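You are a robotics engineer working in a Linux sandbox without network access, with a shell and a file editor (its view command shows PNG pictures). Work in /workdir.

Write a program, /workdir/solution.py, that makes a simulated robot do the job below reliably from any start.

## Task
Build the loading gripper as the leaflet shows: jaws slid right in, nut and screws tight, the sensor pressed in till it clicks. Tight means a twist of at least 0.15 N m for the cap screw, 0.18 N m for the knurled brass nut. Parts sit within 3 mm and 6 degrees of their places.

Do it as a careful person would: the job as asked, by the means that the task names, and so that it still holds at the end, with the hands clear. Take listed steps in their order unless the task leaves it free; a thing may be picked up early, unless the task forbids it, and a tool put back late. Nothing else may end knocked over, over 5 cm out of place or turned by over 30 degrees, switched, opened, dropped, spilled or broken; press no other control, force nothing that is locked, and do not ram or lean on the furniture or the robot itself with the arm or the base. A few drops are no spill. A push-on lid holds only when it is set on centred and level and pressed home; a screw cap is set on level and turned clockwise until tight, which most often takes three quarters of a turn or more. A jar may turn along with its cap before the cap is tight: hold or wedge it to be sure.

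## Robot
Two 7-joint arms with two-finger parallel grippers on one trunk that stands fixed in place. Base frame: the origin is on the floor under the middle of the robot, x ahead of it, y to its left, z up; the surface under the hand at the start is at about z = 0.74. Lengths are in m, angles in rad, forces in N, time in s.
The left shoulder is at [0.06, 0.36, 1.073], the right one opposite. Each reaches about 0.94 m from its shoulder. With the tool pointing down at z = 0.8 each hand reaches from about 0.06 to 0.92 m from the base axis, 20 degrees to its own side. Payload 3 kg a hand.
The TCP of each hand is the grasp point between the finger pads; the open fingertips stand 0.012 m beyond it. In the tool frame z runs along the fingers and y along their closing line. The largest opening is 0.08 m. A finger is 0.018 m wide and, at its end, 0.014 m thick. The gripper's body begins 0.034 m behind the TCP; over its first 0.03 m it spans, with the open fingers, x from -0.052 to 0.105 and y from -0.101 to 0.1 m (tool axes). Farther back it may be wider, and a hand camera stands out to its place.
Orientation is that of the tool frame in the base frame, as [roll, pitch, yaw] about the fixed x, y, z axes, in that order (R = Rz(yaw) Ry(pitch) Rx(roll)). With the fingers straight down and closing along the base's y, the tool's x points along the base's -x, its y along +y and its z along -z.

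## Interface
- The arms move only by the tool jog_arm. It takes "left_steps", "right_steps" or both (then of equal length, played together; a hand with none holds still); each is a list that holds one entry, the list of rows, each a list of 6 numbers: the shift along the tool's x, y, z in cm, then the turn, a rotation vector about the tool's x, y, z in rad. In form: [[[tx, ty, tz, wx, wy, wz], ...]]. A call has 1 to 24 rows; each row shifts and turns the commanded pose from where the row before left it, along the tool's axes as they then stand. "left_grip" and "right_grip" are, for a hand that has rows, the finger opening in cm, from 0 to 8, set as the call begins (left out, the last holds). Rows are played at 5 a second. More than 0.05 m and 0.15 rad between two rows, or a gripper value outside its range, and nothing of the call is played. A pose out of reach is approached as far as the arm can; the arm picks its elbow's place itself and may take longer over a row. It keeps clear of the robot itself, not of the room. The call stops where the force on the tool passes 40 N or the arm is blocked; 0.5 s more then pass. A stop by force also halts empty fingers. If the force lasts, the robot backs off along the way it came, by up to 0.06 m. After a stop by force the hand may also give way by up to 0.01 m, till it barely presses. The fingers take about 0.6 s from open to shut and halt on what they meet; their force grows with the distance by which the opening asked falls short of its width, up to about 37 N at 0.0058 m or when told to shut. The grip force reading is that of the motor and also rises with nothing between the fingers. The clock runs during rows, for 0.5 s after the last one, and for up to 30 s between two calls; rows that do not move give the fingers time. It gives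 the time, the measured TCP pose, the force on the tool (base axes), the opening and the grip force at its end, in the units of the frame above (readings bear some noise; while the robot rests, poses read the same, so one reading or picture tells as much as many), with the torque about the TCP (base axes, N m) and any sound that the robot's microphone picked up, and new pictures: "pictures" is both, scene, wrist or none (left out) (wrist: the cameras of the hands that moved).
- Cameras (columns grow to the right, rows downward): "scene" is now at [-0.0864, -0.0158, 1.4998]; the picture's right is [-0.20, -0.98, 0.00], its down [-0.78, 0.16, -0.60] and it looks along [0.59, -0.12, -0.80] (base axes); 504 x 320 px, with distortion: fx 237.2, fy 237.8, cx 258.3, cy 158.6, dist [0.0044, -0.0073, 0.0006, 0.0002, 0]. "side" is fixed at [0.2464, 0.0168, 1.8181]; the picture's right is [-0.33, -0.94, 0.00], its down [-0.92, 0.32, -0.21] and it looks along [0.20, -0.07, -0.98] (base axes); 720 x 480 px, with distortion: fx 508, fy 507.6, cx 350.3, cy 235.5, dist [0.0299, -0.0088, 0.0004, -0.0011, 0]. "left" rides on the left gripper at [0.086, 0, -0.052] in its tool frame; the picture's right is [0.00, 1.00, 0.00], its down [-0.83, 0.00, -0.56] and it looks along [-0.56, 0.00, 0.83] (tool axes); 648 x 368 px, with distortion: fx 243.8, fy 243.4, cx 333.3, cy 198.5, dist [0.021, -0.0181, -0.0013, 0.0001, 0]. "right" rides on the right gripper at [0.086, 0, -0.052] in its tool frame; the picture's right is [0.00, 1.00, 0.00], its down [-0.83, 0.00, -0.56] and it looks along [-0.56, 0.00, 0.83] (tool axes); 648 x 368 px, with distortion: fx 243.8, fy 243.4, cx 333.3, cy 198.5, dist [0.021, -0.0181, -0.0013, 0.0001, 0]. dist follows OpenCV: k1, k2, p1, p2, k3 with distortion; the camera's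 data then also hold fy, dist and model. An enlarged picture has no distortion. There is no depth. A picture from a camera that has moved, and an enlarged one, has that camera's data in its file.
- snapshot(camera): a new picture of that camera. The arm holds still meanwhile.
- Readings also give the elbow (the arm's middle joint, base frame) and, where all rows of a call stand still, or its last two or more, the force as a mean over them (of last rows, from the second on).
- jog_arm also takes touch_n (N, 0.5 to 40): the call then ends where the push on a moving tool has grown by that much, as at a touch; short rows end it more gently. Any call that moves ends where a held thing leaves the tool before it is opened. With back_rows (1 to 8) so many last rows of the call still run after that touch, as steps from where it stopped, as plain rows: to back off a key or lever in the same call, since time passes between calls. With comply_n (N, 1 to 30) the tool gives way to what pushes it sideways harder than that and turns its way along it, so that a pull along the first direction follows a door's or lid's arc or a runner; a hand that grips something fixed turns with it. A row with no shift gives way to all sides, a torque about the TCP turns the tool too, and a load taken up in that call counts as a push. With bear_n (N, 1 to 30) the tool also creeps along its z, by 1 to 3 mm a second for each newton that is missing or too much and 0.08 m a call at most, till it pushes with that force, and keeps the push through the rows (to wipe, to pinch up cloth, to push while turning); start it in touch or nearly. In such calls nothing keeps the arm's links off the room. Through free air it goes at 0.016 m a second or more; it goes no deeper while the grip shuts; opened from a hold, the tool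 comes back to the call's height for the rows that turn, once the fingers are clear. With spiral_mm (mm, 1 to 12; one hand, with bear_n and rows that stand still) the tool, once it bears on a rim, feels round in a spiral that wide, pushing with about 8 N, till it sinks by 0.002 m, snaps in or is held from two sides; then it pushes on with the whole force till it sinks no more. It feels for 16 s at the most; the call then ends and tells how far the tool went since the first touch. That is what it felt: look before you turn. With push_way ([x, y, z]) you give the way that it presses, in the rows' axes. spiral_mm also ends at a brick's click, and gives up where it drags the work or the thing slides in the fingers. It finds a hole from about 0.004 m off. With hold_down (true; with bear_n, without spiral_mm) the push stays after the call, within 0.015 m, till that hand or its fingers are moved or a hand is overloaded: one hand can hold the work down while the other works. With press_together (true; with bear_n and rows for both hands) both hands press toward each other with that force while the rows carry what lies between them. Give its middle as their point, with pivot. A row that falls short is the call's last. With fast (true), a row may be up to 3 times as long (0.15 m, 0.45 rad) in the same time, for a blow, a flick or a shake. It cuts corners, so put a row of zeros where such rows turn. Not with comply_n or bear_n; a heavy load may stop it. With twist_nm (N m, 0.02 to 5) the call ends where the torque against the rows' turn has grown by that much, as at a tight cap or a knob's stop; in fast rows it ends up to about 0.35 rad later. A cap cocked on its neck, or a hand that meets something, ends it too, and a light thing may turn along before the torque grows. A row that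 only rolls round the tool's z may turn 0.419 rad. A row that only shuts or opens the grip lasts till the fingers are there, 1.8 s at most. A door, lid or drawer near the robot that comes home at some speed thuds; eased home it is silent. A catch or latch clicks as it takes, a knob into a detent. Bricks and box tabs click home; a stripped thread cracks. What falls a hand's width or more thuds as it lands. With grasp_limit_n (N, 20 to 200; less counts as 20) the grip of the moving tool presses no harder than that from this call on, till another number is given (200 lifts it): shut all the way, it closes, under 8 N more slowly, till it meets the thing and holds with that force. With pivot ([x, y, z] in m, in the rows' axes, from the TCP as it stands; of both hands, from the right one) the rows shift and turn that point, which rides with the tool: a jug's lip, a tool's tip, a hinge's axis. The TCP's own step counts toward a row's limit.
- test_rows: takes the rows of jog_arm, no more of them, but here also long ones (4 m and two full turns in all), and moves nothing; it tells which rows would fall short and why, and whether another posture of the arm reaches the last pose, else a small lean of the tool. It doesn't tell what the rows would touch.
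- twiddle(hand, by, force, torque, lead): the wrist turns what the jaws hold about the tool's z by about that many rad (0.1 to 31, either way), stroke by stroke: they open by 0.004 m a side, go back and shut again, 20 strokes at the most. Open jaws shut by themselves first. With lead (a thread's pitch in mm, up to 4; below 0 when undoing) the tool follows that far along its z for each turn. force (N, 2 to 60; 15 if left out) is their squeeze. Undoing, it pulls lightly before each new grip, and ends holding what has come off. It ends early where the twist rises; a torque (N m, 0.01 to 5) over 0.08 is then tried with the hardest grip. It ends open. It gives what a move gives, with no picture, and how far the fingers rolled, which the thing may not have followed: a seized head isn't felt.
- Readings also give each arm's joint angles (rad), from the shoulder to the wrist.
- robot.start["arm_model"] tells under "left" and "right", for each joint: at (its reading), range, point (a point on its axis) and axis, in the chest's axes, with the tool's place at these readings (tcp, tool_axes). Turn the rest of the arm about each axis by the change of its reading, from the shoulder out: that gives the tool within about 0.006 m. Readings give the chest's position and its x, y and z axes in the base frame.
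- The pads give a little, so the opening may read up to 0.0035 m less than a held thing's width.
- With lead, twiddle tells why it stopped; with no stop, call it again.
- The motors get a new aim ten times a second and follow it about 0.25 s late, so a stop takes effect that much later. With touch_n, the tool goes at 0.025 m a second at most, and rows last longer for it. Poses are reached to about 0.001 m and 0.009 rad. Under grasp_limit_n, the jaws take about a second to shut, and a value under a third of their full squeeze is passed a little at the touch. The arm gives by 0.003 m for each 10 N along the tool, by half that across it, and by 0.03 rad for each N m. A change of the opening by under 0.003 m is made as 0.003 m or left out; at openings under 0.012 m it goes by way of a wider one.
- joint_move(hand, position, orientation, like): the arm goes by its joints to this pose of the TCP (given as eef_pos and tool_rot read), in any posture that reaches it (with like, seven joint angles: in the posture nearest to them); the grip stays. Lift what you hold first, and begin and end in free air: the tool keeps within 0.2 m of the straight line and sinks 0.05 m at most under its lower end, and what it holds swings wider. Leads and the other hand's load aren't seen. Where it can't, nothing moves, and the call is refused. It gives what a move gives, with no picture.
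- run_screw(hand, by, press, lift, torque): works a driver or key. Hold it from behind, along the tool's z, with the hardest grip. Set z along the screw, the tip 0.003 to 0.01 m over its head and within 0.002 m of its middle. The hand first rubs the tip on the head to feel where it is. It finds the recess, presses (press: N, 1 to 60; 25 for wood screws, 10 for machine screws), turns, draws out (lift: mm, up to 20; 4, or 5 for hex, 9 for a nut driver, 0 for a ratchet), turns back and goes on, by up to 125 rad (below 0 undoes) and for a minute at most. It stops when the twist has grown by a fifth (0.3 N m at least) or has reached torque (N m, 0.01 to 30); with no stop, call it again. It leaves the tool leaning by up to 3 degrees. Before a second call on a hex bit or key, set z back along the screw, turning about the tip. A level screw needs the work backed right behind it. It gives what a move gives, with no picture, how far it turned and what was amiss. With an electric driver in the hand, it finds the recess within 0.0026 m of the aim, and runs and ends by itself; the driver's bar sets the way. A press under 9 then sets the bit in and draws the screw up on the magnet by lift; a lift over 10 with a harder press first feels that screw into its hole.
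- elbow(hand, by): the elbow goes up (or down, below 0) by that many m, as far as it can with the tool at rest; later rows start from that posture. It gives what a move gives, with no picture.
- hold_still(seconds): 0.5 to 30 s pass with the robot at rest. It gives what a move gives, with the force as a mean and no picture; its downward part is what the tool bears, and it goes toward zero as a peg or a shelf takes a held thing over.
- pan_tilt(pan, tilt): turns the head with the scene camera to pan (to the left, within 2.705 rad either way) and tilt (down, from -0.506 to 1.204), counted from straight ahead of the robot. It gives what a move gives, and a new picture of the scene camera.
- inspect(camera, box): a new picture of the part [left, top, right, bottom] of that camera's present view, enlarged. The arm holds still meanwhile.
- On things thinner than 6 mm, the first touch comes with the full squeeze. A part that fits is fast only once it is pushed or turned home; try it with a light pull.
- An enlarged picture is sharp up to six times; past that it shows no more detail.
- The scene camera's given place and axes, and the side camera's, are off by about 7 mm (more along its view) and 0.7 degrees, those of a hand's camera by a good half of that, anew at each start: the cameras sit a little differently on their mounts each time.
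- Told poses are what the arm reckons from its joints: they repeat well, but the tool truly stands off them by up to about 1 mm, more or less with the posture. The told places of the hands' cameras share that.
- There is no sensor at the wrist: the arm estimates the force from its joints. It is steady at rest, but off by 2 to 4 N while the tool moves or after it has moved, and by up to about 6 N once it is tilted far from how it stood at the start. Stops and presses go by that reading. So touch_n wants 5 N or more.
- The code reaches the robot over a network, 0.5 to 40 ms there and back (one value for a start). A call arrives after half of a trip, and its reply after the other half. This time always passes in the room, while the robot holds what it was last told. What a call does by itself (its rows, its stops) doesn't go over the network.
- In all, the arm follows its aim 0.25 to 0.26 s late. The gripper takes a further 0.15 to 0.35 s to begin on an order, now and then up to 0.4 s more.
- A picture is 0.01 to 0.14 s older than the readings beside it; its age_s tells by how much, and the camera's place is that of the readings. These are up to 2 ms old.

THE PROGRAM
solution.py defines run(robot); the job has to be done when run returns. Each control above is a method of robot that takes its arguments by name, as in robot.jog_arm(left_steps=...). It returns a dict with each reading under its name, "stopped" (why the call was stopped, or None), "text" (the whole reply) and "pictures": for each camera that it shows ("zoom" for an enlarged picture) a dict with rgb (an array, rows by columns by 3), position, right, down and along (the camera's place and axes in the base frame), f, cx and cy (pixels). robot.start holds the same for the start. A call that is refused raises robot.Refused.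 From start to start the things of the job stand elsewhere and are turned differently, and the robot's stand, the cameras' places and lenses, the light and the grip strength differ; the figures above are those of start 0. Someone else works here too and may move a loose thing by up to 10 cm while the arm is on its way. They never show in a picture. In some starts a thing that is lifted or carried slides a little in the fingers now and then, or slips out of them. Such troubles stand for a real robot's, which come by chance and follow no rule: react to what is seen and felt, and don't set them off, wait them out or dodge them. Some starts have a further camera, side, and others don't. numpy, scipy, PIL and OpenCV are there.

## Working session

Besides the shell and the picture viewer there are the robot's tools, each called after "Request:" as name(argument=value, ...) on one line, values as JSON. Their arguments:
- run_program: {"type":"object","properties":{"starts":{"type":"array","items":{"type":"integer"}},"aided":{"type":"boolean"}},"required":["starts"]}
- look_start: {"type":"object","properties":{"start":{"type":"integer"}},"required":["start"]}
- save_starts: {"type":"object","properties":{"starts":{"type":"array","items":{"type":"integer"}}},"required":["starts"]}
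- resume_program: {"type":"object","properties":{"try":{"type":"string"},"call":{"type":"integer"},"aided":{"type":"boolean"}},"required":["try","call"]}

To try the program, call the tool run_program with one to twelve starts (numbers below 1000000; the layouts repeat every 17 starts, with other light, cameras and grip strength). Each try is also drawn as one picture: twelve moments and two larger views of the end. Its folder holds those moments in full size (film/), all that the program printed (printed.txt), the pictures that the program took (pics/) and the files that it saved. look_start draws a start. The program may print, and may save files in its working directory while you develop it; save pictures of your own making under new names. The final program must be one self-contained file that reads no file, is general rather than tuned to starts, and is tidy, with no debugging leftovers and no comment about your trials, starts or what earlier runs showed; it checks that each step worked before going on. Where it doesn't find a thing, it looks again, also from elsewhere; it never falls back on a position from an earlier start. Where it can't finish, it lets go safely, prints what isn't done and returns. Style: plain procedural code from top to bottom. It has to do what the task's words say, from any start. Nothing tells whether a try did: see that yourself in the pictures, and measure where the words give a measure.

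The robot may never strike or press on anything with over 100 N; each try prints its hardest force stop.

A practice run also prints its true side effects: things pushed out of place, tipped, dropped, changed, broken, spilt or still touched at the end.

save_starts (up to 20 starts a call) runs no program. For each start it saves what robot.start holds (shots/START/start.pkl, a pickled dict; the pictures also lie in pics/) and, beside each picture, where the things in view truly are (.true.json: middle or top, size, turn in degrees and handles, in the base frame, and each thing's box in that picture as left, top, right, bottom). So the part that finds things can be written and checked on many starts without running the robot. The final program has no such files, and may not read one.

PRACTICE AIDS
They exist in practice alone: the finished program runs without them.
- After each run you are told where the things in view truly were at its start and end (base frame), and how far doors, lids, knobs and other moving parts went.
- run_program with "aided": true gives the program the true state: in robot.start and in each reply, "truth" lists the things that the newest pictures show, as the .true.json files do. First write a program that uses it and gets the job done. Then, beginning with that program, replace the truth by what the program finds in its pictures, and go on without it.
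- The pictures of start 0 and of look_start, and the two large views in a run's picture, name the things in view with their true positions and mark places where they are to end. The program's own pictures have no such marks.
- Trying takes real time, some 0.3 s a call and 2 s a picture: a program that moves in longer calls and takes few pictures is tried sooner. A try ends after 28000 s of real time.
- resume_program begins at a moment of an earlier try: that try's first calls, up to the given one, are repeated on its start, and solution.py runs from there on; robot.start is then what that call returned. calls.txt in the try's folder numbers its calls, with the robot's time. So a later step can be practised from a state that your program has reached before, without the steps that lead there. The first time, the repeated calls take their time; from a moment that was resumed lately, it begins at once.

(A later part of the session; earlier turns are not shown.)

```bash
cd /workdir && cat src/25_*.py src/40_*.py
```

```text
CHUCK_FLOOR = 56.3 * MM
HOLDER_OUT = 101.5 * MM


def chuck_shape():
    """The round body; z = 0 is the floor of its slots, x runs out along one of them."""
    shape = new_shape(2.0)
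    add_round(shape, [(76, -8.4), (76, -1.6), (75.2, -0.8)], 'slate', rims=[0, 1])
    add_round(shape, [(64, -56), (64, -8.8)], 'slate', rims=[])
    add_round(shape, [(7, -0.8), (7, 48.7), (6, 49.7)], 'steel', rims=[1])
    add_round(shape, [(4, 49.7), (4, 61.3), (3, 62.3)], 'steel', rims=[2])
    for k in range(3):
        for half, inner, z0, z1 in ((13.7, 20.5, -0.8, 6.25), (9.6, 17.3, 6.25, 13.3)):
            a = np.arcsin(half / 63.9)
            arc = [(63.9 * np.cos(t), 63.9 * np.sin(t)) for t in np.linspace(a, 120 * DEG - a, 25)]
            outline = spun([(inner, half)] + arc + spun([(inner, -half)], 120 * DEG), k * 120 * DEG)
            add_solid(shape, level(outline[::2], z0) + level(outline[::2], z1)
                      + level([outline[1], outline[-2]], z0) + level([outline[1], outline[-2]], z1), 'slate')
            add_path(shape, level(outline, z0))
            if z0 > 0:
                add_path(shape, level(outline, z1))
            for corner in outline[:2] + outline[-2:]:
                add_line(shape, corner + (z0,), corner + (z1,))
    return finish(shape)


def holder_shape():
    """The sensor's socket; x points away from the body."""
    shape = new_shape()
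    add_round(shape, [(11, 0), (11, 56.9), (10.2, 57.7)], 'slate', rims=[1])
    add_circle(shape, 7.6, 57.7)
    add_circle(shape, 6.3, 56.4)
    return finish(shape)


def plate_shape():
    """The base plate with the socket's arm, in the socket's axes."""
    shape = new_shape(3.0)
    outline = [(x - 101.5, y) for x, y in spun([(69, 69), (-69, 69), (-69, -69), (69, -69)], -120 * DEG)]
    add_prism(shape, level(outline, 0), level(outline, 10), 'slate')
    add_box(shape, (-40, 0), (-7, 7), (0, 17), 'slate')
    return finish(shape)


def sleeve_shape(radius, height, colour):
    shape = new_shape()
    add_round(shape, [(radius - 1.2, 0), (radius, 1.2), (radius, height - 1.2), (radius - 1.2, height)], colour)
    for z, into in ((0, 1.2), (height, -1.2)):
        add_circle(shape, 8.55, z)
        add_circle(shape, 7.35, z + into)
    shape['solids'] = []
    for k in range(10):
        add_solid(shape, [(r * np.cos(a), r * np.sin(a), z) for a in (2 * k + np.array([-0.3, 1, 2.3])) * 18 * DEG
                          for r, z in ((7.9, 1.2), (9.1, 0), (radius - 1.2, 0), (radius, 1.2), (radius, height - 1.2),
                                       (radius - 1.2, height), (9.1, height), (7.9, height - 1.2))
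                          if r > 10 or abs(a - (2 * k + 1) * 18 * DEG) > 0.1], colour)
    return finish(shape)


def nut_shape():
    shape = new_shape()
    add_round(shape, [(12.5, 0), (13.3, 1), (13.3, 11), (12.5, 12)], 'brass', rims=[0, 3])
    add_circle(shape, 4.85, 0)
    add_circle(shape, 4.85, 12)
    return finish(shape)


def star_shape():
    shape = new_shape()
    add_round(shape, [(11.5, 0), (12, 0.45), (12, 12.45), (11.4, 13.05)], 'steel', rims=[1, 2, 3])
    for radius, z in ((7.35, 0.45), (7.35, 12.55), (7.8, 13.05)):
        add_circle(shape, radius, z)
    for k in range(3):
        outline = spun([(9, 5.5), (43.7, 4.3), (45.7, 0), (43.7, -4.3), (9, -5.5)], k * 120 * DEG)
        add_prism(shape, level(outline, 0.45), level(outline, 3.95), 'steel')
    return finish(shape)


def jaw_shape():
    """x runs from the nose to the end with the pin."""
    shape = new_shape()
    for half, nose, z0, z1 in ((12.8, 11.3, 0, 6.1), (9.05, 7, 6.1, 27)):
        outline = [(26, half), (-22, half), (-26, nose), (-26, -nose), (-22, -half), (26, -half)]
        add_prism(shape, level(outline, z0), level(outline, z1), 'steel')
    add_circle(shape, 4, 27, x=6, step=0.5)
    add_round(shape, [(3, 27), (3, 32.7), (1.7, 34)], 'steel', x=19)
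    return finish(shape)


def finger_shape():
    """The origin lies under the screw hole, x runs from the upright to the pin hole."""
    shape = new_shape()
    outline = [(20, 0), (20, 9.5), (-16.9, 9.5), (-16.9, 39.6), (-20.9, 50), (-26, 50), (-26, 0)]
    for y in (-11, 11):
        add_path(shape, [(x, y, z) for x, z in outline])
    for x, z in outline:
        add_line(shape, (x, -11, z), (x, 11, z))
    add_box(shape, (-26, 20), (-11, 11), (0, 9.5), 'red')
    add_solid(shape, [(x, y, z) for x, z in outline[3:] + [(-16.9, 0)] for y in (-11, 11)], 'red')
    pad = [(-26, 9.1), (-27.4, 9.1), (-27.4, -9.1), (-26, -9.1)]
    add_prism(shape, level(pad, 34.3), level(pad, 49.3), 'steel')
    for z in (0, 9.5):
        add_circle(shape, 4.45, z, step=0.6)
        add_circle(shape, 3.3, z, x=13, step=0.6)
    return finish(shape)


def screw_shape():
    shape = new_shape(0.5)
    add_round(shape, [(2.7, 0), (3.9, 1.3), (3.9, 17)], 'black', rims=[0])
    add_round(shape, [(6.5, 17), (6.5, 25)], 'black')
    return finish(shape)


def sensor_shape():
    shape = new_shape(0.7)
    add_round(shape, [(4.6, 0), (6, 1.4), (6, 20)], 'steel', rims=[0, 1])
    add_round(shape, [(9, 20), (9.5, 20.5), (9.5, 24.5), (9, 25)], 'steel')
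    add_round(shape, [(8, 25), (8, 44), (6, 46)], 'green')
    return finish(shape)


RACK_TOP = 28
SCREW_HOLES = (-65, -25, 15)
SENSOR_HOLE = 62


def rack_shape():
    shape = new_shape(2.0)
    outline = [(85, 20), (-85, 20), (-85, -20), (85, -20)]
    add_prism(shape, level(outline, 0), level(outline, RACK_TOP), 'wood')
    for x in SCREW_HOLES:
        add_circle(shape, 4.26, RACK_TOP, x=x, step=0.6)
    add_circle(shape, 6.5, RACK_TOP, x=SENSOR_HOLE, step=0.6)
    return finish(shape)


KEY_SEAT = 6


def add_key(shape, tip):
    outline = [(3.4 * np.sin(a), 3.4 * np.cos(a)) for a in np.arange(6) * 60 * DEG]
    add_prism(shape, level(outline, tip), level(outline, tip + 85.6), 'black')
    cores = np.array([(x, y, tip + z) for x in (-31.2, 31.2) for y in (-4.3, 4.3) for z in (90.2, 100.6)])
    for i, a in enumerate(cores):
        for b in cores[:i]:
            if np.sum(a != b) == 1:
                add_cone(shape, a, b, 4.6, 4.6)
    ball = 4.6 * unit(np.array([(x, y, z) for x in (-1, 0, 1) for y in (-1, 0, 1) for z in (-1, 0, 1)], float))
    add_solid(shape, (cores[:, None] + ball).reshape(-1, 3), 'orange')


def key_shape():
    """The hex key; the origin is its tip, x runs along its handle."""
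    shape = new_shape(0.8)
    add_key(shape, 0)
    return finish(shape)


def stand_shape(with_key):
    shape = new_shape(1.5)
    outline = [(24.8, 24.8), (-24.8, 24.8), (-24.8, -24.8), (24.8, -24.8)]
    add_prism(shape, level(outline, 0), level(outline, 40), 'steel')
    add_circle(shape, 4.26, 40, step=0.6)
    if with_key:
        add_key(shape, KEY_SEAT)
    return finish(shape)


def leaflet_shape():
    """The origin is the middle of its lower edge, x points behind it."""
    shape = new_shape(5.0)
    add_solid(shape, [(x, y, z) for x, z in ((0, 0), (134, 266), (193, 0)) for y in (-210, 210)], 'paper')
    add_path(shape, [(134, -210, 266), (0, -210, 0), (0, 210, 0), (134, 210, 266)], closed=False)
    return finish(shape)


SHAPES = {'chuck': chuck_shape(), 'holder': holder_shape(), 'plate': plate_shape(), 'rack': rack_shape(),
          'key': key_shape(), 'stand': stand_shape(False), 'stand with key': stand_shape(True),
          'leaflet': leaflet_shape(), 'ring': sleeve_shape(16, 24, 'bronze'),
          'buffer': sleeve_shape(13, 14, 'blue'), 'nut': nut_shape(), 'star': star_shape(), 'jaw': jaw_shape(),
          'finger': finger_shape(), 'screw': screw_shape(), 'sensor': sensor_shape()}


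# ---------------------------------------------------------------- the arms

HANDS = ('left', 'right')
SIDE = {'left': 1, 'right': -1}
DOWN = np.diag([-1.0, 1.0, -1.0, 1.0])
STILL = [0.0] * 6
state = {}


class Trouble(Exception):
    """A step went wrong in a way that another go may mend."""


class Refusal(Trouble):
    """The robot did not take an order, and nothing has moved."""


def call(name, **arguments):
    """Every order to the robot goes through here, so that a thing that leaves the fingers is noticed at once."""
    try:
        reply = getattr(state['robot'], name)(**arguments)
    except state['robot'].Refused as refusal:
        raise Refusal(f'the robot refused {name}: {refusal}')
    if 'left_eef_pos' in reply:
        state['now'] = reply
    state['sounds'] += ''.join(line for line in reply['text'].splitlines() if line.startswith('heard'))
    state['at rest'] = name in ('inspect', 'hold_still')
    for hand in [hand for hand in state['held'] if reading(hand, 'width') < 2.5 * MM]:
        thing, hold = state['held'].pop(hand)
        thing['pose'] = tool(hand) @ hold
        forget(thing)
        raise Trouble(f'the {thing["kind"]} slipped out of the {hand} hand')
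    return reply


def reading(hand, name):
    return np.array(state['now'][f'{hand}_{name}'])


def tool(hand):
    pose = shift(*reading(hand, 'eef_pos'))
    pose[:3, :3] = Rotation.from_euler('xyz', reading(hand, 'tool_rot')).as_matrix()
    return pose


def chain(hand, joints):
    """Tool poses, joint axes and joint places for rows of joint angles."""
    model = state['start']['arm_model'][hand]
    frame = np.tile(np.array(state['start']['chest axes']).T, (len(joints), 1, 1))
    origin = np.tile(state['start']['chest position'], (len(joints), 1))
    axes, places = [], []
    for axis, point, angle in zip(unit(np.array(model['axis'])), np.array(model['point']), (joints - model['at']).T):
        axes.append(frame @ axis)
        places.append(frame @ point + origin)
        skew = np.cross(np.eye(3), axis)
        frame = frame @ (np.eye(3) + np.sin(angle)[:, None, None] * skew + (1 - np.cos(angle))[:, None, None] * (skew @ skew))
        origin = places[-1] - frame @ point
    poses = np.tile(np.eye(4), (len(joints), 1, 1))
    poses[:, :3, :3] = frame @ np.array(model['tool_axes']).T
    poses[:, :3, 3] = frame @ model['tcp'] + origin
    return poses, np.stack(axes, 1), np.stack(places, 1)


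def joint_range(hand):
    low, high = np.array(state['start']['arm_model'][hand]['range']).T
    low[3] = 0.62  # short of the stretched elbow
    return low, high


def postures(hand, poses, seeds=None, rounds=36):
    """Elbow-up joint angles for the poses, and how far each stays from the joints' ends (below 0: out of reach)."""
    low, high = joint_range(hand)
    if seeds is None:
        shoulder = chain(hand, np.zeros((1, 7)))[2][0, 0]
        wrist = poses[:, :3, 3] - 0.2 * poses[:, :3, 2] - shoulder
        bearing = np.arctan2(wrist[:, 1], wrist[:, 0])
        upright = Rotation.from_rotvec(unit(np.cross(poses[:, :3, 2], -Z))
                                       * np.arccos(np.clip(-poses[:, 2, 2], -1, 1))[:, None]).apply(poses[:, :3, 1])
        roll = SIDE[hand] * (np.arctan2(-upright[:, 0], upright[:, 1]) - bearing)
        seeds = np.tile([0, 0.3, 0, 1.9, 0, 0.95, 0], (len(poses), 1))
        seeds[:, 0] = -SIDE[hand] * bearing
        seeds[:, 6] = wrap(roll - (low[6] + high[6]) / 2) + (low[6] + high[6]) / 2
    joints = np.clip(seeds, low, high)
    for i in range(rounds):
        now, axes, places = chain(hand, joints)
        spin = Rotation.from_matrix(poses[:, :3, :3] @ now[:, :3, :3].transpose(0, 2, 1)).as_rotvec()
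        miss = np.c_[poses[:, :3, 3] - now[:, :3, 3], 0.3 * spin]
        slopes = np.concatenate([np.cross(axes, now[:, None, :3, 3] - places), 0.3 * axes], 2)
        inverse = slopes @ np.linalg.inv(slopes.transpose(0, 2, 1) @ slopes + 1e-4 * np.eye(6))
        wish = np.maximum(low + 0.5 - joints, 0) - np.maximum(joints - high + 0.5, 0) - joints * [0, 0, 0.2, 0, 0.04, 0, 0]
        wish = wish[..., None] * (i < rounds - 7)
        step = (inverse @ (miss[..., None] - slopes.transpose(0, 2, 1) @ wish) + wish)[..., 0]
        joints = np.clip(joints + step / np.maximum(1, np.abs(step).max(1, keepdims=True) / 0.35), low, high)
    margin = np.minimum(joints - low, high - joints).min(1)
    return joints, np.where(np.linalg.norm(miss, axis=1) < 1 * MM, margin, -1.0)


def jog(hand, rows, opening=None, **options):
    """Plays rows of (shift in m, turn in rad) until one is stopped, and keeps track of the commanded pose."""
    if opening is not None:
        options[f'{hand}_grip'] = float(np.clip(opening * 100, 0, 8))
    pivot = shift(*options.get('pivot', ()))
    for row in rows:
        state['aim'][hand] = state['aim'][hand] @ pivot @ nudge(row) @ inv(pivot)
    rows = (np.array(rows, float) * [100, 100, 100, 1, 1, 1]).tolist()
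    for i in range(0, len(rows), 24):
        reply = call('jog_arm', **{f'{hand}_steps': [rows[i:i + 24]]}, **options)
        cut = reply['stopped'] or 'out of reach' in reply['text']
        if cut or 'bear_n' in options:
            state['aim'][hand] = tool(hand)
        if cut:
            break
    return reply


def rows_to(start, target, speed):
    """Rows along a straight line at about this speed (m/s)."""
    six = gap(start, target)
    n = max(1, int(np.ceil(max(np.linalg.norm(six[:3]) / min(speed / 5, 0.048), np.linalg.norm(six[3:]) / 0.14))))
    return [np.r_[turn(-six[3:] * i / n)[:3, :3] @ six[:3], six[3:]] / n for i in range(n)]


def move(hand, target, speed=0.15, **options):
    return jog(hand, rows_to(state['aim'][hand], target, speed), **options)


def rolls(angle, step, axis=Z):
    """Rows that turn the tool about an axis of its own."""
    n = max(1, int(np.ceil(abs(angle) / (step if axis is Z else min(step, 0.14)))))
    return [np.r_[0, 0, 0, axis * angle / n]] * n


def joint_move(hand, pose, joints, splits=2):
    """Goes to the pose by the joints; a way that the robot finds too wide is taken in halves."""
    angles = Rotation.from_matrix(pose[:3, :3]).as_euler('xyz')
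    try:
        reply = call('joint_move', hand=hand, position=pose[:3, 3].tolist(), orientation=angles.tolist(), like=joints.tolist())
    except Refusal:
        note('REFUSED', reading(hand, 'joint angles'), joints, tool(hand)[:3, 3], pose[:3, 3])
        if not splits:
            raise
        halfway = (reading(hand, 'joint angles') + joints) / 2
        joint_move(hand, chain(hand, halfway[None])[0][0], halfway, splits - 1)
        return joint_move(hand, pose, joints, splits - 1)
    if np.linalg.norm(gap(tool(hand), pose)[:3]) > 10 * MM:
        raise Trouble(f'a move fell short: {reply["stopped"]}')
    state['aim'][hand] = pose


# ---------------------------------------------------------------- the hand cameras

def hand_camera(hand, pose=None):
    """The unenlarged view from this tool pose, without a picture."""
    picture = state['start']['pictures'][hand]
    return {'camera': (tool(hand) if pose is None else pose) @ state['mount'][hand], 'f': picture['f'],
            'centre': np.array([picture['cx'], picture['cy']]), 'size': np.array(picture['rgb'].shape[1::-1])}


def photograph(hand, box):
    if not state['at rest']:
        call('hold_still', seconds=0.5)  # pictures are older than the readings, so the arm has to have settled
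    picture = call('inspect', camera=hand, box=[int(round(edge)) for edge in box])['pictures']['zoom']
    view = make_view(picture)
    view.update(hand=hand, tool=tool(hand), opening=float(reading(hand, 'width')), camera=tool(hand) @ state['mount'][hand])
    return view


def zoom_on(hand, points, margin):
    """An enlarged picture that holds these points with a margin (m) round them."""
    whole = hand_camera(hand)
    pixels = project(whole, points)
    pad = margin * whole['f'] / np.linalg.norm(np.mean(points, 0) - whole['camera'][:3, 3])
    low = np.clip(pixels.min(0) - pad, 0, whole['size'])
    high = np.clip(pixels.max(0) + pad, 0, whole['size'])
    half = whole['size'] / 2 * np.clip(((high - low) / whole['size']).max(), 1 / 6, 1)
    middle = np.clip((low + high) / 2, half, whole['size'] - half)
    return photograph(hand, np.r_[middle - half, middle + half])


def begin(robot):
    state.update(robot=robot, start=robot.start, now=robot.start, table=0.74, things=[], mount={}, aim={}, held={}, wood={}, sounds='', spin=0.0,
                 lost=[{'kind': kind, 'near': None} for kind in KINDS for _ in range(KINDS[kind][0])])
    for hand in HANDS:
        state['aim'][hand] = tool(hand)
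        state['mount'][hand] = inv(tool(hand)) @ make_view(robot.start['pictures'][hand])['camera']
```

```bash
cd /workdir && cat src/45_*.py src/55_*.py
```

```text
# ---------------------------------------------------------------- keeping clear of things
# The room is a relief in cells of 1 mm, widened by each of the margins; the hand is a cloud of points.

MARGINS = (1, 3, 6, 14)
RELIEF_CORNER, RELIEF_SIZE = np.array([0.0, -0.9]), (1400, 1800)
HAND_BOXES = [((-22, 22), (-104, 104), (-66, -32)), ((-30, 30), (-104, 104), (-102, -66)), ((-55, -28), (-18, 18), (-84, -44)),
              ((68, 109), (-17, 17), (-84, -46)), ((30, 80), (-17, 17), (-96, -66)), ((-44, 44), (-44, 44), (-200, -102)),
              ((-25, 25), (44, 92), (-152, -108))]


def finger_boxes(inner, outer):
    """The space that the fingers take between two openings (m), in mm."""
    near, far = inner / 2 / MM, outer / 2 / MM
    return [box for side in (-1, 1) for box in (((-9, 9), sorted((side * near, side * (far + 14.5))), (-6, 12)),
                                                ((-11, 11), sorted((side * (near + 6), side * (far + 27))), (-34, -6)))]


def box_points(boxes, step):
    clouds = []
    for box in boxes:
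        grid = np.stack(np.meshgrid(*(np.linspace(a, b, int((b - a) / step) + 2) for a, b in box)), -1).reshape(-1, 3)
        clouds.append(grid[(np.isclose(grid, np.min(box, 1)) | np.isclose(grid, np.max(box, 1))).any(1)] * MM)
    return np.vstack(clouds)


PALM_POINTS = np.vstack([box_points(HAND_BOXES[:5], 10), box_points(HAND_BOXES[5:], 22)])


def hand_solid(view):
    """The hand as a thing that hides others in its own camera's picture."""
    shape = new_shape()
    for box in finger_boxes(view['opening'], view['opening'] + 2 * MM) + HAND_BOXES[:1]:
        add_box(shape, *box, 'black')
    return finish(shape), view['tool']


def relief_patch(thing):
    """The thing's corner cell and its heights over the table in tenths of a mm."""
    if thing.get('patch', (None,))[0] is not thing['pose']:
        shape, pose = SHAPES[thing['kind']], thing['pose']
        spread = (apply(pose, shape['corners'])[:, :2] - RELIEF_CORNER) / MM
        low, high = np.maximum(spread.min(0).astype(int), 0), np.minimum(spread.max(0).astype(int) + 2, RELIEF_SIZE)
        cells = np.stack(np.meshgrid(*map(np.arange, low, high), indexing='ij'), -1) * MM + RELIEF_CORNER - pose[:2, 3]
        heights = np.zeros(cells.shape[:2])
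        for solid in shape['solids']:
            normals = solid['planes'][:, :3] @ pose[:3, :3].T
            rise = np.where(np.abs(normals[:, 2]) < 1e-6, 1e-6, normals[:, 2])
            levels = -(cells @ normals[:, :2].T + solid['planes'][:, 3]) / rise
            top, bottom = levels[..., rise > 0].min(-1), levels[..., rise < 0].max(-1)
            heights = np.maximum(heights, np.where(top >= bottom, top + pose[2, 3] - state['table'], 0))
        thing['patch'] = (pose, low, np.uint16(heights / MM * 10))
    return thing['patch'][1:]


def relief(without=None):
    heights = np.zeros(RELIEF_SIZE, np.uint16)
    for thing in state['things']:
        if thing is not without and thing['at'] != 'hand':
            (i, j), patch = relief_patch(thing)
            window = heights[i:i + patch.shape[0], j:j + patch.shape[1]]
            np.maximum(window, patch, out=window)
    return [cv2.dilate(heights, cv2.getStructuringElement(cv2.MORPH_ELLIPSE, (2 * m + 1, 2 * m + 1))) for m in MARGINS]


def headroom(reliefs, points):
    """How far the lowest of each row of points stays over each of the reliefs."""
    i, j = np.moveaxis(np.clip(np.rint((points[..., :2] - RELIEF_CORNER) / MM).astype(int), 0, np.array(RELIEF_SIZE) - 1), -1, 0)
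    return np.stack([(points[..., 2] - state['table'] - heights[i, j] * (MM / 10)).min(-1) for heights in reliefs], -1)


def carried(poses, points):
    return points @ poses[:, :3, :3].transpose(0, 2, 1) + poses[:, None, :3, 3]


def arm_points(hand, joints):
    """Points round the wrist and under the forearm."""
    places = chain(hand, joints)[2]
    balls = np.stack([places[:, 6], places[:, 5], (2 * places[:, 5] + places[:, 3]) / 3], 1)
    around = 0.07 * unit(np.array([(x, y, z) for x in (-1, 0, 1) for y in (-1, 0, 1) for z in (-1, 0)], float))
    return (balls[:, :, None] + around).reshape(len(joints), -1, 3)


def clear_between(hand, start, end, reliefs):
    """Whether hand, arm and load keep well clear on the way from one posture to another."""
    joints = np.linspace(start, end, 3 + int(np.abs(end - start).max() / 0.04))
    cloud = [PALM_POINTS, box_points(finger_boxes(0, 0.08), 10)]
    if hand in state['held']:
        thing, hold = state['held'][hand]
        cloud.append(apply(hold, SHAPES[thing['kind']]['corners']))
    points = np.concatenate([carried(chain(hand, joints)[0], np.vstack(cloud)), arm_points(hand, joints)], 1)
    room = headroom(reliefs[-1:], points)[:, 0]
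    return room.min() >= min(20 * MM, room[0] - 2 * MM, room[-1] - 2 * MM) and room[len(room) // 2] > 8 * MM


def parking(hand):
    return shift(0.36, 0.47 * SIDE[hand], state['table'] + 0.34) @ DOWN


def travel(hand, pose, joints=None):
    """Takes the hand to a pose in free air, over whatever is in the way. The other hand makes room."""
    other = HANDS[hand == 'left']
    if not np.allclose(pose, parking(hand)) and np.linalg.norm(gap(tool(other), parking(other))[:3]) > 0.05:
        travel(other, parking(other))
    joints, margin = postures(hand, pose[None], None if joints is None else joints[None])
    if margin[0] < 0:
        raise Trouble(f'the {hand} hand cannot reach there')
    reliefs, here, now = relief(), tool(hand), reading(hand, 'joint angles')
    routes = [[]]
    for height, back in ((0.21, 0), (0.28, 0), (0.35, 0), (0.35, 0.12)):
        first, last = (shift(-back, 0, max(0, state['table'] + height - end[2, 3])) @ end for end in (here, pose))
        routes += [[(first, now)], [(last, joints[0])], [(first, now), (last, joints[0])]]
    for route in sorted(routes, key=len):
        stops = [(stop, *postures(hand, stop[None], seed[None])) for stop, seed in route] + [(pose, joints, margin)]
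        path = [now] + [angles[0] for _, angles, _ in stops]
        if all(m[0] >= 0 for _, _, m in stops) and all(clear_between(hand, a, b, reliefs) for a, b in zip(path, path[1:])):
            for stop, angles, _ in stops:
                joint_move(hand, stop, angles[0])
            return
    raise Trouble(f'the {hand} hand has no clear way there')


# ---------------------------------------------------------------- choosing hand and grip

# Ways to hold each kind: a point on it (mm), the closing line, the width there (mm), the angles (degrees) about that line
# at which the hand may come, the places on the pads (x, z in mm) for that point, and a cost.
LEANS, ALL_ROUND = (0, -15, 15, -30, 30, -45, 45), range(-180, 180, 15)
DEEP, TIP = [(0, 4), (0, 7)], [(0, 7), (-4.5, 7.5), (4.5, 7.5)]
HOLDS = {'ring': [((0, 0, 17), Y, 32, LEANS, DEEP, 0), ((0, 0, 12), Y, 32, range(-60, 61, 15), DEEP, 0.5)],
         'buffer': [((0, 0, 7.5), Y, 26, range(-60, 61, 15), [(0, 5.5)] + TIP, 0)],
         'nut': [((0, 0, 6.5), Y, 26.6, range(-60, 61, 15), TIP, 0)],
         'star': [((0, 0, 9.5), Y, 24, (0,), [(0, 8)], 0), ((0, 0, 10), Y, 24, LEANS[1:5], [(-4, 9), (4, 9)], 1.5),
                  ((30, 0, 2.5), Y, 9.6, ALL_ROUND, [(0, 10), (-7, 10), (7, 10)], 2)],
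         'jaw': [((0, 0, 22), Y, 18.1, LEANS, [(0, 6)] + TIP[1:], 0), ((12, 0, 22), Y, 18.1, LEANS, [(0, 6)] + TIP[1:], 0.4),
                 ((-12, 0, 22), Y, 18.1, LEANS[:1], [(0, 6)], 0.8), ((0, 0, 15), X, 52, ALL_ROUND, TIP, 1)],
         'finger': [((-21.5, 0, 36), Y, 22, range(-75, 76, 15), DEEP[:1], 0), ((4, 0, 5.5), Y, 22, LEANS, TIP, 0.5),
                    ((-21.5, 0, 18), Y, 22, ALL_ROUND, TIP, 1), ((-3, 0, 5), X, 46, ALL_ROUND, TIP, 1)],
         'screw': [((0, 0, 21), Y, 13, np.arange(-180, 180, 7.5), [(0, 9), (-3, 9), (3, 9), (-5, 9), (5, 9)], 0),
                   ((0, 0, 12.8), (-0.164, 0, 0.986), 26.2, LEANS[:5], [(0, 8.7), (-5, 9.5), (5, 9.5)], 1)],
         'sensor': [((0, 0, 37), Y, 16, np.arange(-112.5, 113, 7.5), [(0, 3)] + TIP, 0),
                    ((0, 0, 23), Z, 46, LEANS[:5], [(0, 7), (-5, 8), (5, 8)], 1.5)],
         'key': [((0, 0, 95.4), Y, 17.8, (0, -12, 12, -24, 24), [(0, 3)], 0), ((0, 0, 95.4), X, 71.6, range(-90, 91, 15), [(0, 5.5), (0, 8)], 3),
                 ((0, 0, 66), X, 5.9, ALL_ROUND, TIP + [(-5, 9), (5, 9)], 4), ((16, 0, 95.4), Z, 19.6, ALL_ROUND, [(0, 5.5)], 2),
                 ((-16, 0, 95.4), Z, 19.6, ALL_ROUND, [(0, 5.5)], 2)]}
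PLAY = 5 * MM  # between each open finger and the thing
SPINS = [turn(Z * angle * DEG) for angle in range(0, 360, 15)]


def grip_table(grips):
    return dict(zip(('pose', 'width', 'cost'), map(np.array, zip(*grips))))


def make_grips(kind):
    """Tool poses in the thing's axes that leave the thing itself clear of the hand."""
    grips, shape = [], SHAPES[kind]
    cloud = np.vstack([shape['edges'][:, :3], shape['corners']])
    for point, line, width, angles, spots, cost in HOLDS[kind]:
        line = unit(np.array(line, float))
        square = -Z if abs(line[2]) < 0.5 else np.cross(line, Y)
        boxes = np.array(finger_boxes((width + 0.7) * MM, width * MM + 2 * PLAY) + HAND_BOXES) * MM
        for angle in angles:
            for closing in (line, -line):
                axes, coming = shift(*np.array(point) * MM), apply(turn(line * angle * DEG), square)
                axes[:3, :3] = np.c_[np.cross(closing, coming), closing, coming]
                for x, z in spots:
                    pose = axes @ shift(-x * MM, 0, -z * MM)
                    local = apply(inv(pose), cloud)[:, None]
                    if not ((local > boxes[..., 0]) & (local < boxes[..., 1])).all(2).any():
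                        grips.append((pose, width * MM, cost + 0.05 * abs(x) + 0.03 * z))
    return grip_table(grips)


GRIPS = {kind: make_grips(kind) for kind in HOLDS}


def rough_grip(pose, cloud):
    """Centres the fingers on the points of a thing between them. Returns the tool pose, the width and a cost, or None."""
    x, y, z = apply(inv(pose), cloud).T
    share = np.mean((np.abs(x) < 8 * MM) & (z > -6 * MM) & (z < 11 * MM))
    if share < 0.08:
        return None
    between = (np.abs(x) < 11 * MM) & (z < 14 * MM)
    low, high = y[between].min(), y[between].max()
    behind, palm = np.c_[x, y - (low + high) / 2, z][z < -29 * MM, None], np.array(HAND_BOXES) * MM
    if high - low > 0.066 or ((behind > palm[..., 0] - 3 * MM) & (behind < palm[..., 1] + 3 * MM)).all(2).any():
        return None
    wedge = abs(x[between & (y < low + 1 * MM)].mean() + x[between & (y > high - 1 * MM)].mean())  # would be squeezed out
    cost = 0.5 / share ** 0.5 + 80 * abs(x.mean()) + 40 * (high - low) + 500 * max(0, wedge - 8 * MM)
    return pose @ shift(y=(low + high) / 2), np.ceil((high - low) / (2 * MM)) * 2 * MM, cost


def rough_grips(thing):
    """Ways to pinch whatever part of a thing is at hand: good enough to take it out of a tight place."""
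    shape, grips = SHAPES[thing['kind']], []
    cloud = apply(thing['pose'], np.vstack([shape['cloud'], shape['edges'][::4, :3]]))
    for tilt in np.arange(-30, 61, 10) * DEG:
        lowest = state['table'] + 12 * MM * np.cos(tilt) + 9 * MM * abs(np.sin(tilt))
        for height in np.arange(lowest + 1.5 * MM, cloud[:, 2].max() + 9 * MM, 4 * MM):
            for yaw in np.arange(0, 360, 10) * DEG:
                axes, leaning = shift(*cloud.mean(0)[:2], height) @ turn(Z * yaw), turn(Y * tilt) @ DOWN
                grips += [rough_grip(axes @ shift(along * MM) @ leaning, cloud) for along in range(-20, 21, 5)]
    return grip_table([(inv(thing['pose']) @ pose, width, cost) for pose, width, cost in filter(None, grips)])


def alike(kind, pose):
    """All the poses in which the thing looks and works the same."""
    period = KINDS[kind][2]
    if period:
        return [pose @ turn(Z * angle * DEG) for angle in range(0, 360, period)]
    if abs(pose[2, 2]) < 0.9:
        pose = pose @ turn(Z * np.arctan2(pose[2, 1], pose[2, 0]))
    flipped = [pose @ shift(z=2 * SHAPES[kind]['middle'][2]) @ turn(X * np.pi)] if kind in ('ring', 'buffer', 'nut') else []
    return [one @ spin for one in [pose] + flipped for spin in SPINS]


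def site(poses, lifts=(0,), **more):
    """A place where a thing is taken or left.

    lifts: heights over it (mm) at which the thing may be let go; sweep: other poses, relative to the thing's, that the hand
    passes there; tilt: how far the hand may lean; centred: whether the thing's axis has to be the tool's; on: the thing that takes it;
    entry: how far it goes into or over that; at: what it then counts as; cost: how much other places are preferred."""
    return {'poses': np.array(poses), 'lifts': lifts, 'sweep': [np.eye(4)], 'tilt': 77 * DEG, 'centred': False, 'cost': 0, **more}


def crowding(poses, widths, reliefs):
    """A cost for how near the hand comes to other things in each pose; endless where it would touch."""
    costs = np.zeros(len(poses))
    for width in set(widths):
        rows = np.flatnonzero(widths == width)
        fingers = headroom(reliefs, carried(poses[rows], box_points(finger_boxes(width, width + 2 * PLAY), 3))) > 0.45 * MM
        costs[rows] = np.array([np.inf, 2, 0.8, 0.25, 0])[fingers.sum(1)]
    rows = np.flatnonzero(np.isfinite(costs))
    palm = headroom(reliefs[1:], carried(poses[rows], PALM_POINTS))
    costs[rows] += np.where(palm[:, 0] < 0.5 * MM, np.inf, np.clip(1 - palm[:, 1] / (8 * MM), 0, 2) + 0.4 * (palm[:, 2] < 8 * MM))
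    return costs


def hover_over(pose):
    return raised(pose, max(0.06, state['table'] + 0.19 - pose[2, 3]))


def rate(grips, place, reliefs, hands=HANDS):
    """For each hand and grip: the cost of holding the thing at that place, the thing's pose then, and the joint angles."""
    count, tools = len(grips['pose']), place['poses'][:, None] @ grips['pose']
    fit = (tools[..., 2, 2] < -np.cos(place['tilt'])) & (np.abs(tools[..., 2, 1]) < 0.2)
    if place['centred']:
        aside = np.linalg.norm(np.cross(grips['pose'][:, :3, 3], grips['pose'][:, :3, 2]), axis=1)
        fit &= (grips['pose'][:, 2, 2] < -np.cos(3 * DEG)) & (aside < 2.5 * MM)
    ways, rows = np.nonzero(fit)
    poses, costs = place['poses'][ways], np.full(len(rows), np.inf)
    for lift in place['lifts']:
        todo = np.flatnonzero(~np.isfinite(costs))
        poses[todo] = raised(place['poses'][ways[todo]], lift * MM)
        costs[todo] = 0.08 * lift + np.max([crowding(poses[todo] @ step @ grips['pose'][rows[todo]], grips['width'][rows[todo]],
                                                     reliefs) for step in place['sweep']], axis=0)
    tilts = np.arccos(np.clip(-tools[ways, rows, 2, 2], -1, 1))
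    costs += place['cost'] + grips['cost'][rows] / 2 + 0.5 * tilts + 1.1 * tilts ** 2
    best = {'cost': np.full((2, count), np.inf), 'pose': np.zeros((2, count, 4, 4)), 'joints': np.zeros((2, count, 7)), 'site': place}
    for h, hand in enumerate(HANDS):
        free = np.flatnonzero(np.isfinite(costs))
        if hand not in hands or not len(free):
            continue
        held = grips['pose'][rows[free]]
        joints, margin = postures(hand, poses[free] @ held)
        margin = np.minimum(margin, postures(hand, np.array([*map(hover_over, poses[free] @ held)]), joints, 14)[1])
        swept = joints
        for step in place['sweep'][1:]:
            swept, left = postures(hand, poses[free] @ step @ held, swept, 16)
            margin = np.minimum(margin, left)
        margin[headroom(reliefs[-1:], arm_points(hand, joints))[:, 0] < 0] = -1
        total = np.where(margin < 0.06, np.inf, costs[free] + 3 * np.maximum(0.45 - margin, 0) + 0.08 * np.abs(joints[:, 6] + 0.8))
        for i in np.argsort(-total):
            best['cost'][h, rows[free[i]]], best['pose'][h, rows[free[i]]] = total[i], poses[free[i]]
            best['joints'][h, rows[free[i]]] = joints[i]
    return best


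def stand_sites():
    if not things_of('stand'):
        raise Trouble('the key\'s stand is nowhere to be seen')
    pose = placed(state['key at first'], apply(pose_of('stand'), Z * KEY_SEAT * MM))
    return [site([pose], (0.5,), on=things_of('stand')[0], at='stand', entry=(40 - KEY_SEAT) * MM)]


def upright_sites(thing):
    """The free holes in which the thing can be stood up, to be taken anew."""
    if thing['kind'] == 'key':
        return stand_sites() if things_of('stand') and thing['at'] != 'stand' else []
    if thing['kind'] not in ('screw', 'sensor') or thing['at'] == 'rack':
        return []
    return [site(alike(thing['kind'], seat), (0.5, 4, 7, 9, 11), on=rack, at='rack', entry=(RACK_TOP * MM + state['table'] - seat[2, 3]))
            for rack in things_of('rack') for seat in rack_seats(thing['kind'], rack['pose'])
            if all(np.linalg.norm((other['pose'] - seat)[:2, 3]) > 10 * MM for other in things_of('screw', 'sensor', at='rack'))]


def open_spot(aim, radius, reliefs):
    """A place on the table before the body with room for a thing of that radius, near the aim."""
    room = cv2.distanceTransform(np.uint8(reliefs[0] == 0), cv2.DIST_L2, 3) * MM
    grid = np.stack(np.meshgrid(np.arange(-0.19, 0.03, 0.01), np.arange(-0.32, 0.33, 0.01)), -1).reshape(-1, 2) + pose_of('chuck')[:2, 3]
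    room = room[tuple(np.int32((grid - RELIEF_CORNER) / MM).T)] - radius
    return grid[np.argmax(np.minimum(room, 0.06) - 0.2 * np.linalg.norm(grid - aim, axis=1))]


def laying_down(kind, grips):
    """For each grip the best of the leaning hands for laying the thing on its usual face: a cost, the lean, the tool's height."""
    leans = np.array([turn(Y * tilt * DEG) @ DOWN for tilt in range(-45, 76, 5)])
    downs = -leans[:, 2, :3] @ grips[:, :3, :3].transpose(0, 2, 1)
    faces = [apply(turn(rotvec(pose)), unit(np.array(FACES[kind][0], float))) for pose in alike(kind, np.eye(4))]
    amiss = np.arccos(np.clip((downs @ np.transpose(faces)).max(2), -1, 1))
    thing = (downs @ SHAPES[kind]['corners'].T).max(2) - np.sum(downs * grips[:, None, :3, 3], axis=2)
    hand = (-leans[:, 2, :3] @ np.vstack([PALM_POINTS + (0, 0, 4 * MM), box_points(finger_boxes(0, 0), 99)]).T).max(1) + 1 * MM
    costs = 5 * amiss + 60 * np.maximum(hand - thing, 0)
    return costs.min(1), leans[costs.argmin(1)], hand[costs.argmin(1)]


def leg_to(rating, grips, h, g):
    return {'hand': HANDS[h], 'grip': grips['pose'][g], 'width': grips['width'][g], 'site': rating['site'],
            'to': rating['pose'][h, g], 'to joints': rating['joints'][h, g]}


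def leg_from(rating, thing, h, g):
    return {'thing': thing, 'from': rating['pose'][h, g], 'from joints': rating['joints'][h, g]}


def first_cost(thing, grips, reliefs):
    """The rating of the grips where the thing lies; a hand at rest and a grip that has been tried cost more."""
    start = rate(grips, site(alike(thing['kind'], thing['pose']) if grips is GRIPS[thing['kind']] else [thing['pose']]), reliefs)
    start['cost'] += [[0.3 * (np.linalg.norm(gap(tool(hand), parking(hand))[:3]) < 0.05)] for hand in HANDS]
    for hand, tried in thing.get('tried', []):
        start['cost'][HANDS.index(hand)] += 1.5 * (np.linalg.norm((grips['pose'] - tried)[:, :3, :3], axis=(1, 2)) < 0.5)
    return start


def plan(thing, goals, holes):
    """The first leg of the cheapest way to a goal, directly or by way of one of these holes; or None."""
    grips, reliefs = GRIPS[thing['kind']], relief(thing)
    start = first_cost(thing, grips, reliefs)
    if not np.isfinite(start['cost'].min()) or len(thing.get('tried', [])) > 3:
        return None
    ends = [rate(grips, place, reliefs) for place in goals + holes]
    togo = [0.0] * len(goals) + [3 + min(np.min(hole['cost'] + end['cost']) for end in ends[:len(goals)]) for hole in ends[len(goals):]]
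    totals = np.array([start['cost'] + end['cost'] + rest for end, rest in zip(ends, togo)])
    i, h, g = np.unravel_index(totals.argmin(), totals.shape)
    if np.isfinite(totals.min()):
        return {**leg_to(ends[i], grips, h, g), **leg_from(start, thing, h, g), 'cost': totals.min()}


def choose_leg(kind, goals):
    """The first leg for whichever loose thing of this kind is the easiest to bring to a goal, or None."""
    for enough in (6, np.inf):
        legs = [plan(thing, goals, upright_sites(thing) if enough > 6 else []) for thing in things_of(kind) if thing['at'] != 'fitted']
        leg = min(filter(None, legs), key=lambda leg: leg['cost'], default=None)
        if leg and leg['cost'] < enough:
            note('plan', kind, leg['hand'], 'to', leg['site']['at'], round(leg['cost'], 2), middle_of(leg['thing']),
                 'tilts', [round(np.arccos(min(1, -(leg[e] @ leg['grip'])[2, 2])) / DEG) for e in ('from', 'to')], 'grip', leg['grip'][:3, 3] / MM)
            return leg


def clearing_leg(kind):
    """How to pinch a thing of this kind that lies too badly for a proper grip, or else a part that is in its way."""
    wanted = [middle_of(thing) for thing in things_of(kind) if thing['at'] in ('table', 'rack')]
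    parts = [(np.linalg.norm(middle_of(thing) - point), thing) for thing in things_of(*GRIPS, at='table') + things_of(kind, at='rack') for point in wanted]
    for apart, thing in sorted(parts, key=lambda pair: pair[0]):
        if apart < 0.12:
            grips = rough_grips(thing)
            start = first_cost(thing, grips, relief(thing))
            costs = start['cost'] + laying_down(thing['kind'], grips['pose'])[0]
            h, g = np.unravel_index(costs.argmin(), costs.shape)
            if np.isfinite(costs.min()):
                note('clearing', thing['kind'], HANDS[h], round(start['cost'][h, g], 2), round(costs.min(), 2), middle_of(thing), grips['width'][g],
                     round(np.arccos(min(1, -(thing['pose'] @ grips['pose'][g])[2, 2])) / DEG), np.isfinite(start['cost']).sum())
                return {**leg_to(start, grips, h, g), **leg_from(start, thing, h, g), 'rough': True}
    raise Trouble(f'no hand can take a {kind} to its place')


def onward_leg(hand, goals):
    """The leg for a thing as it sits in the hand: to a goal, else to a hole from which it can be taken anew; or None."""
    thing, hold = state['held'][hand]
    grips, reliefs = grip_table([(inv(hold), reading(hand, 'width') + 0.5 * MM, 0)]), relief()
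    for places in (goals, upright_sites(thing)):
        best = min((rate(grips, place, reliefs, [hand]) for place in places), key=lambda rating: rating['cost'].min(), default=None)
        if best and np.isfinite(best['cost'].min()):
            note('onward', thing['kind'], hand, 'to', best['site']['at'], round(best['cost'].min(), 2))
            return leg_to(best, grips, HANDS.index(hand), 0)


def go_over(poses, height, width=0.0, without=None, hands=HANDS, **more):
    """Takes the hand that does it most easily to that height over one of these tool poses. Returns the hand and the pose."""
    rating = rate(grip_table([(np.eye(4), width, 0)]), site(poses, **more), relief(without), hands)
    costs = rating['cost'][:, 0] + [0.5 * (np.linalg.norm(gap(tool(hand), parking(hand))[:3]) < 0.05) for hand in HANDS]
    if not np.isfinite(costs.min()):
        raise Trouble('no hand can get there')
    h = costs.argmin()
    travel(HANDS[h], raised(rating['pose'][h, 0], height), rating['joints'][h, 0])
    return HANDS[h], rating['pose'][h, 0]
```

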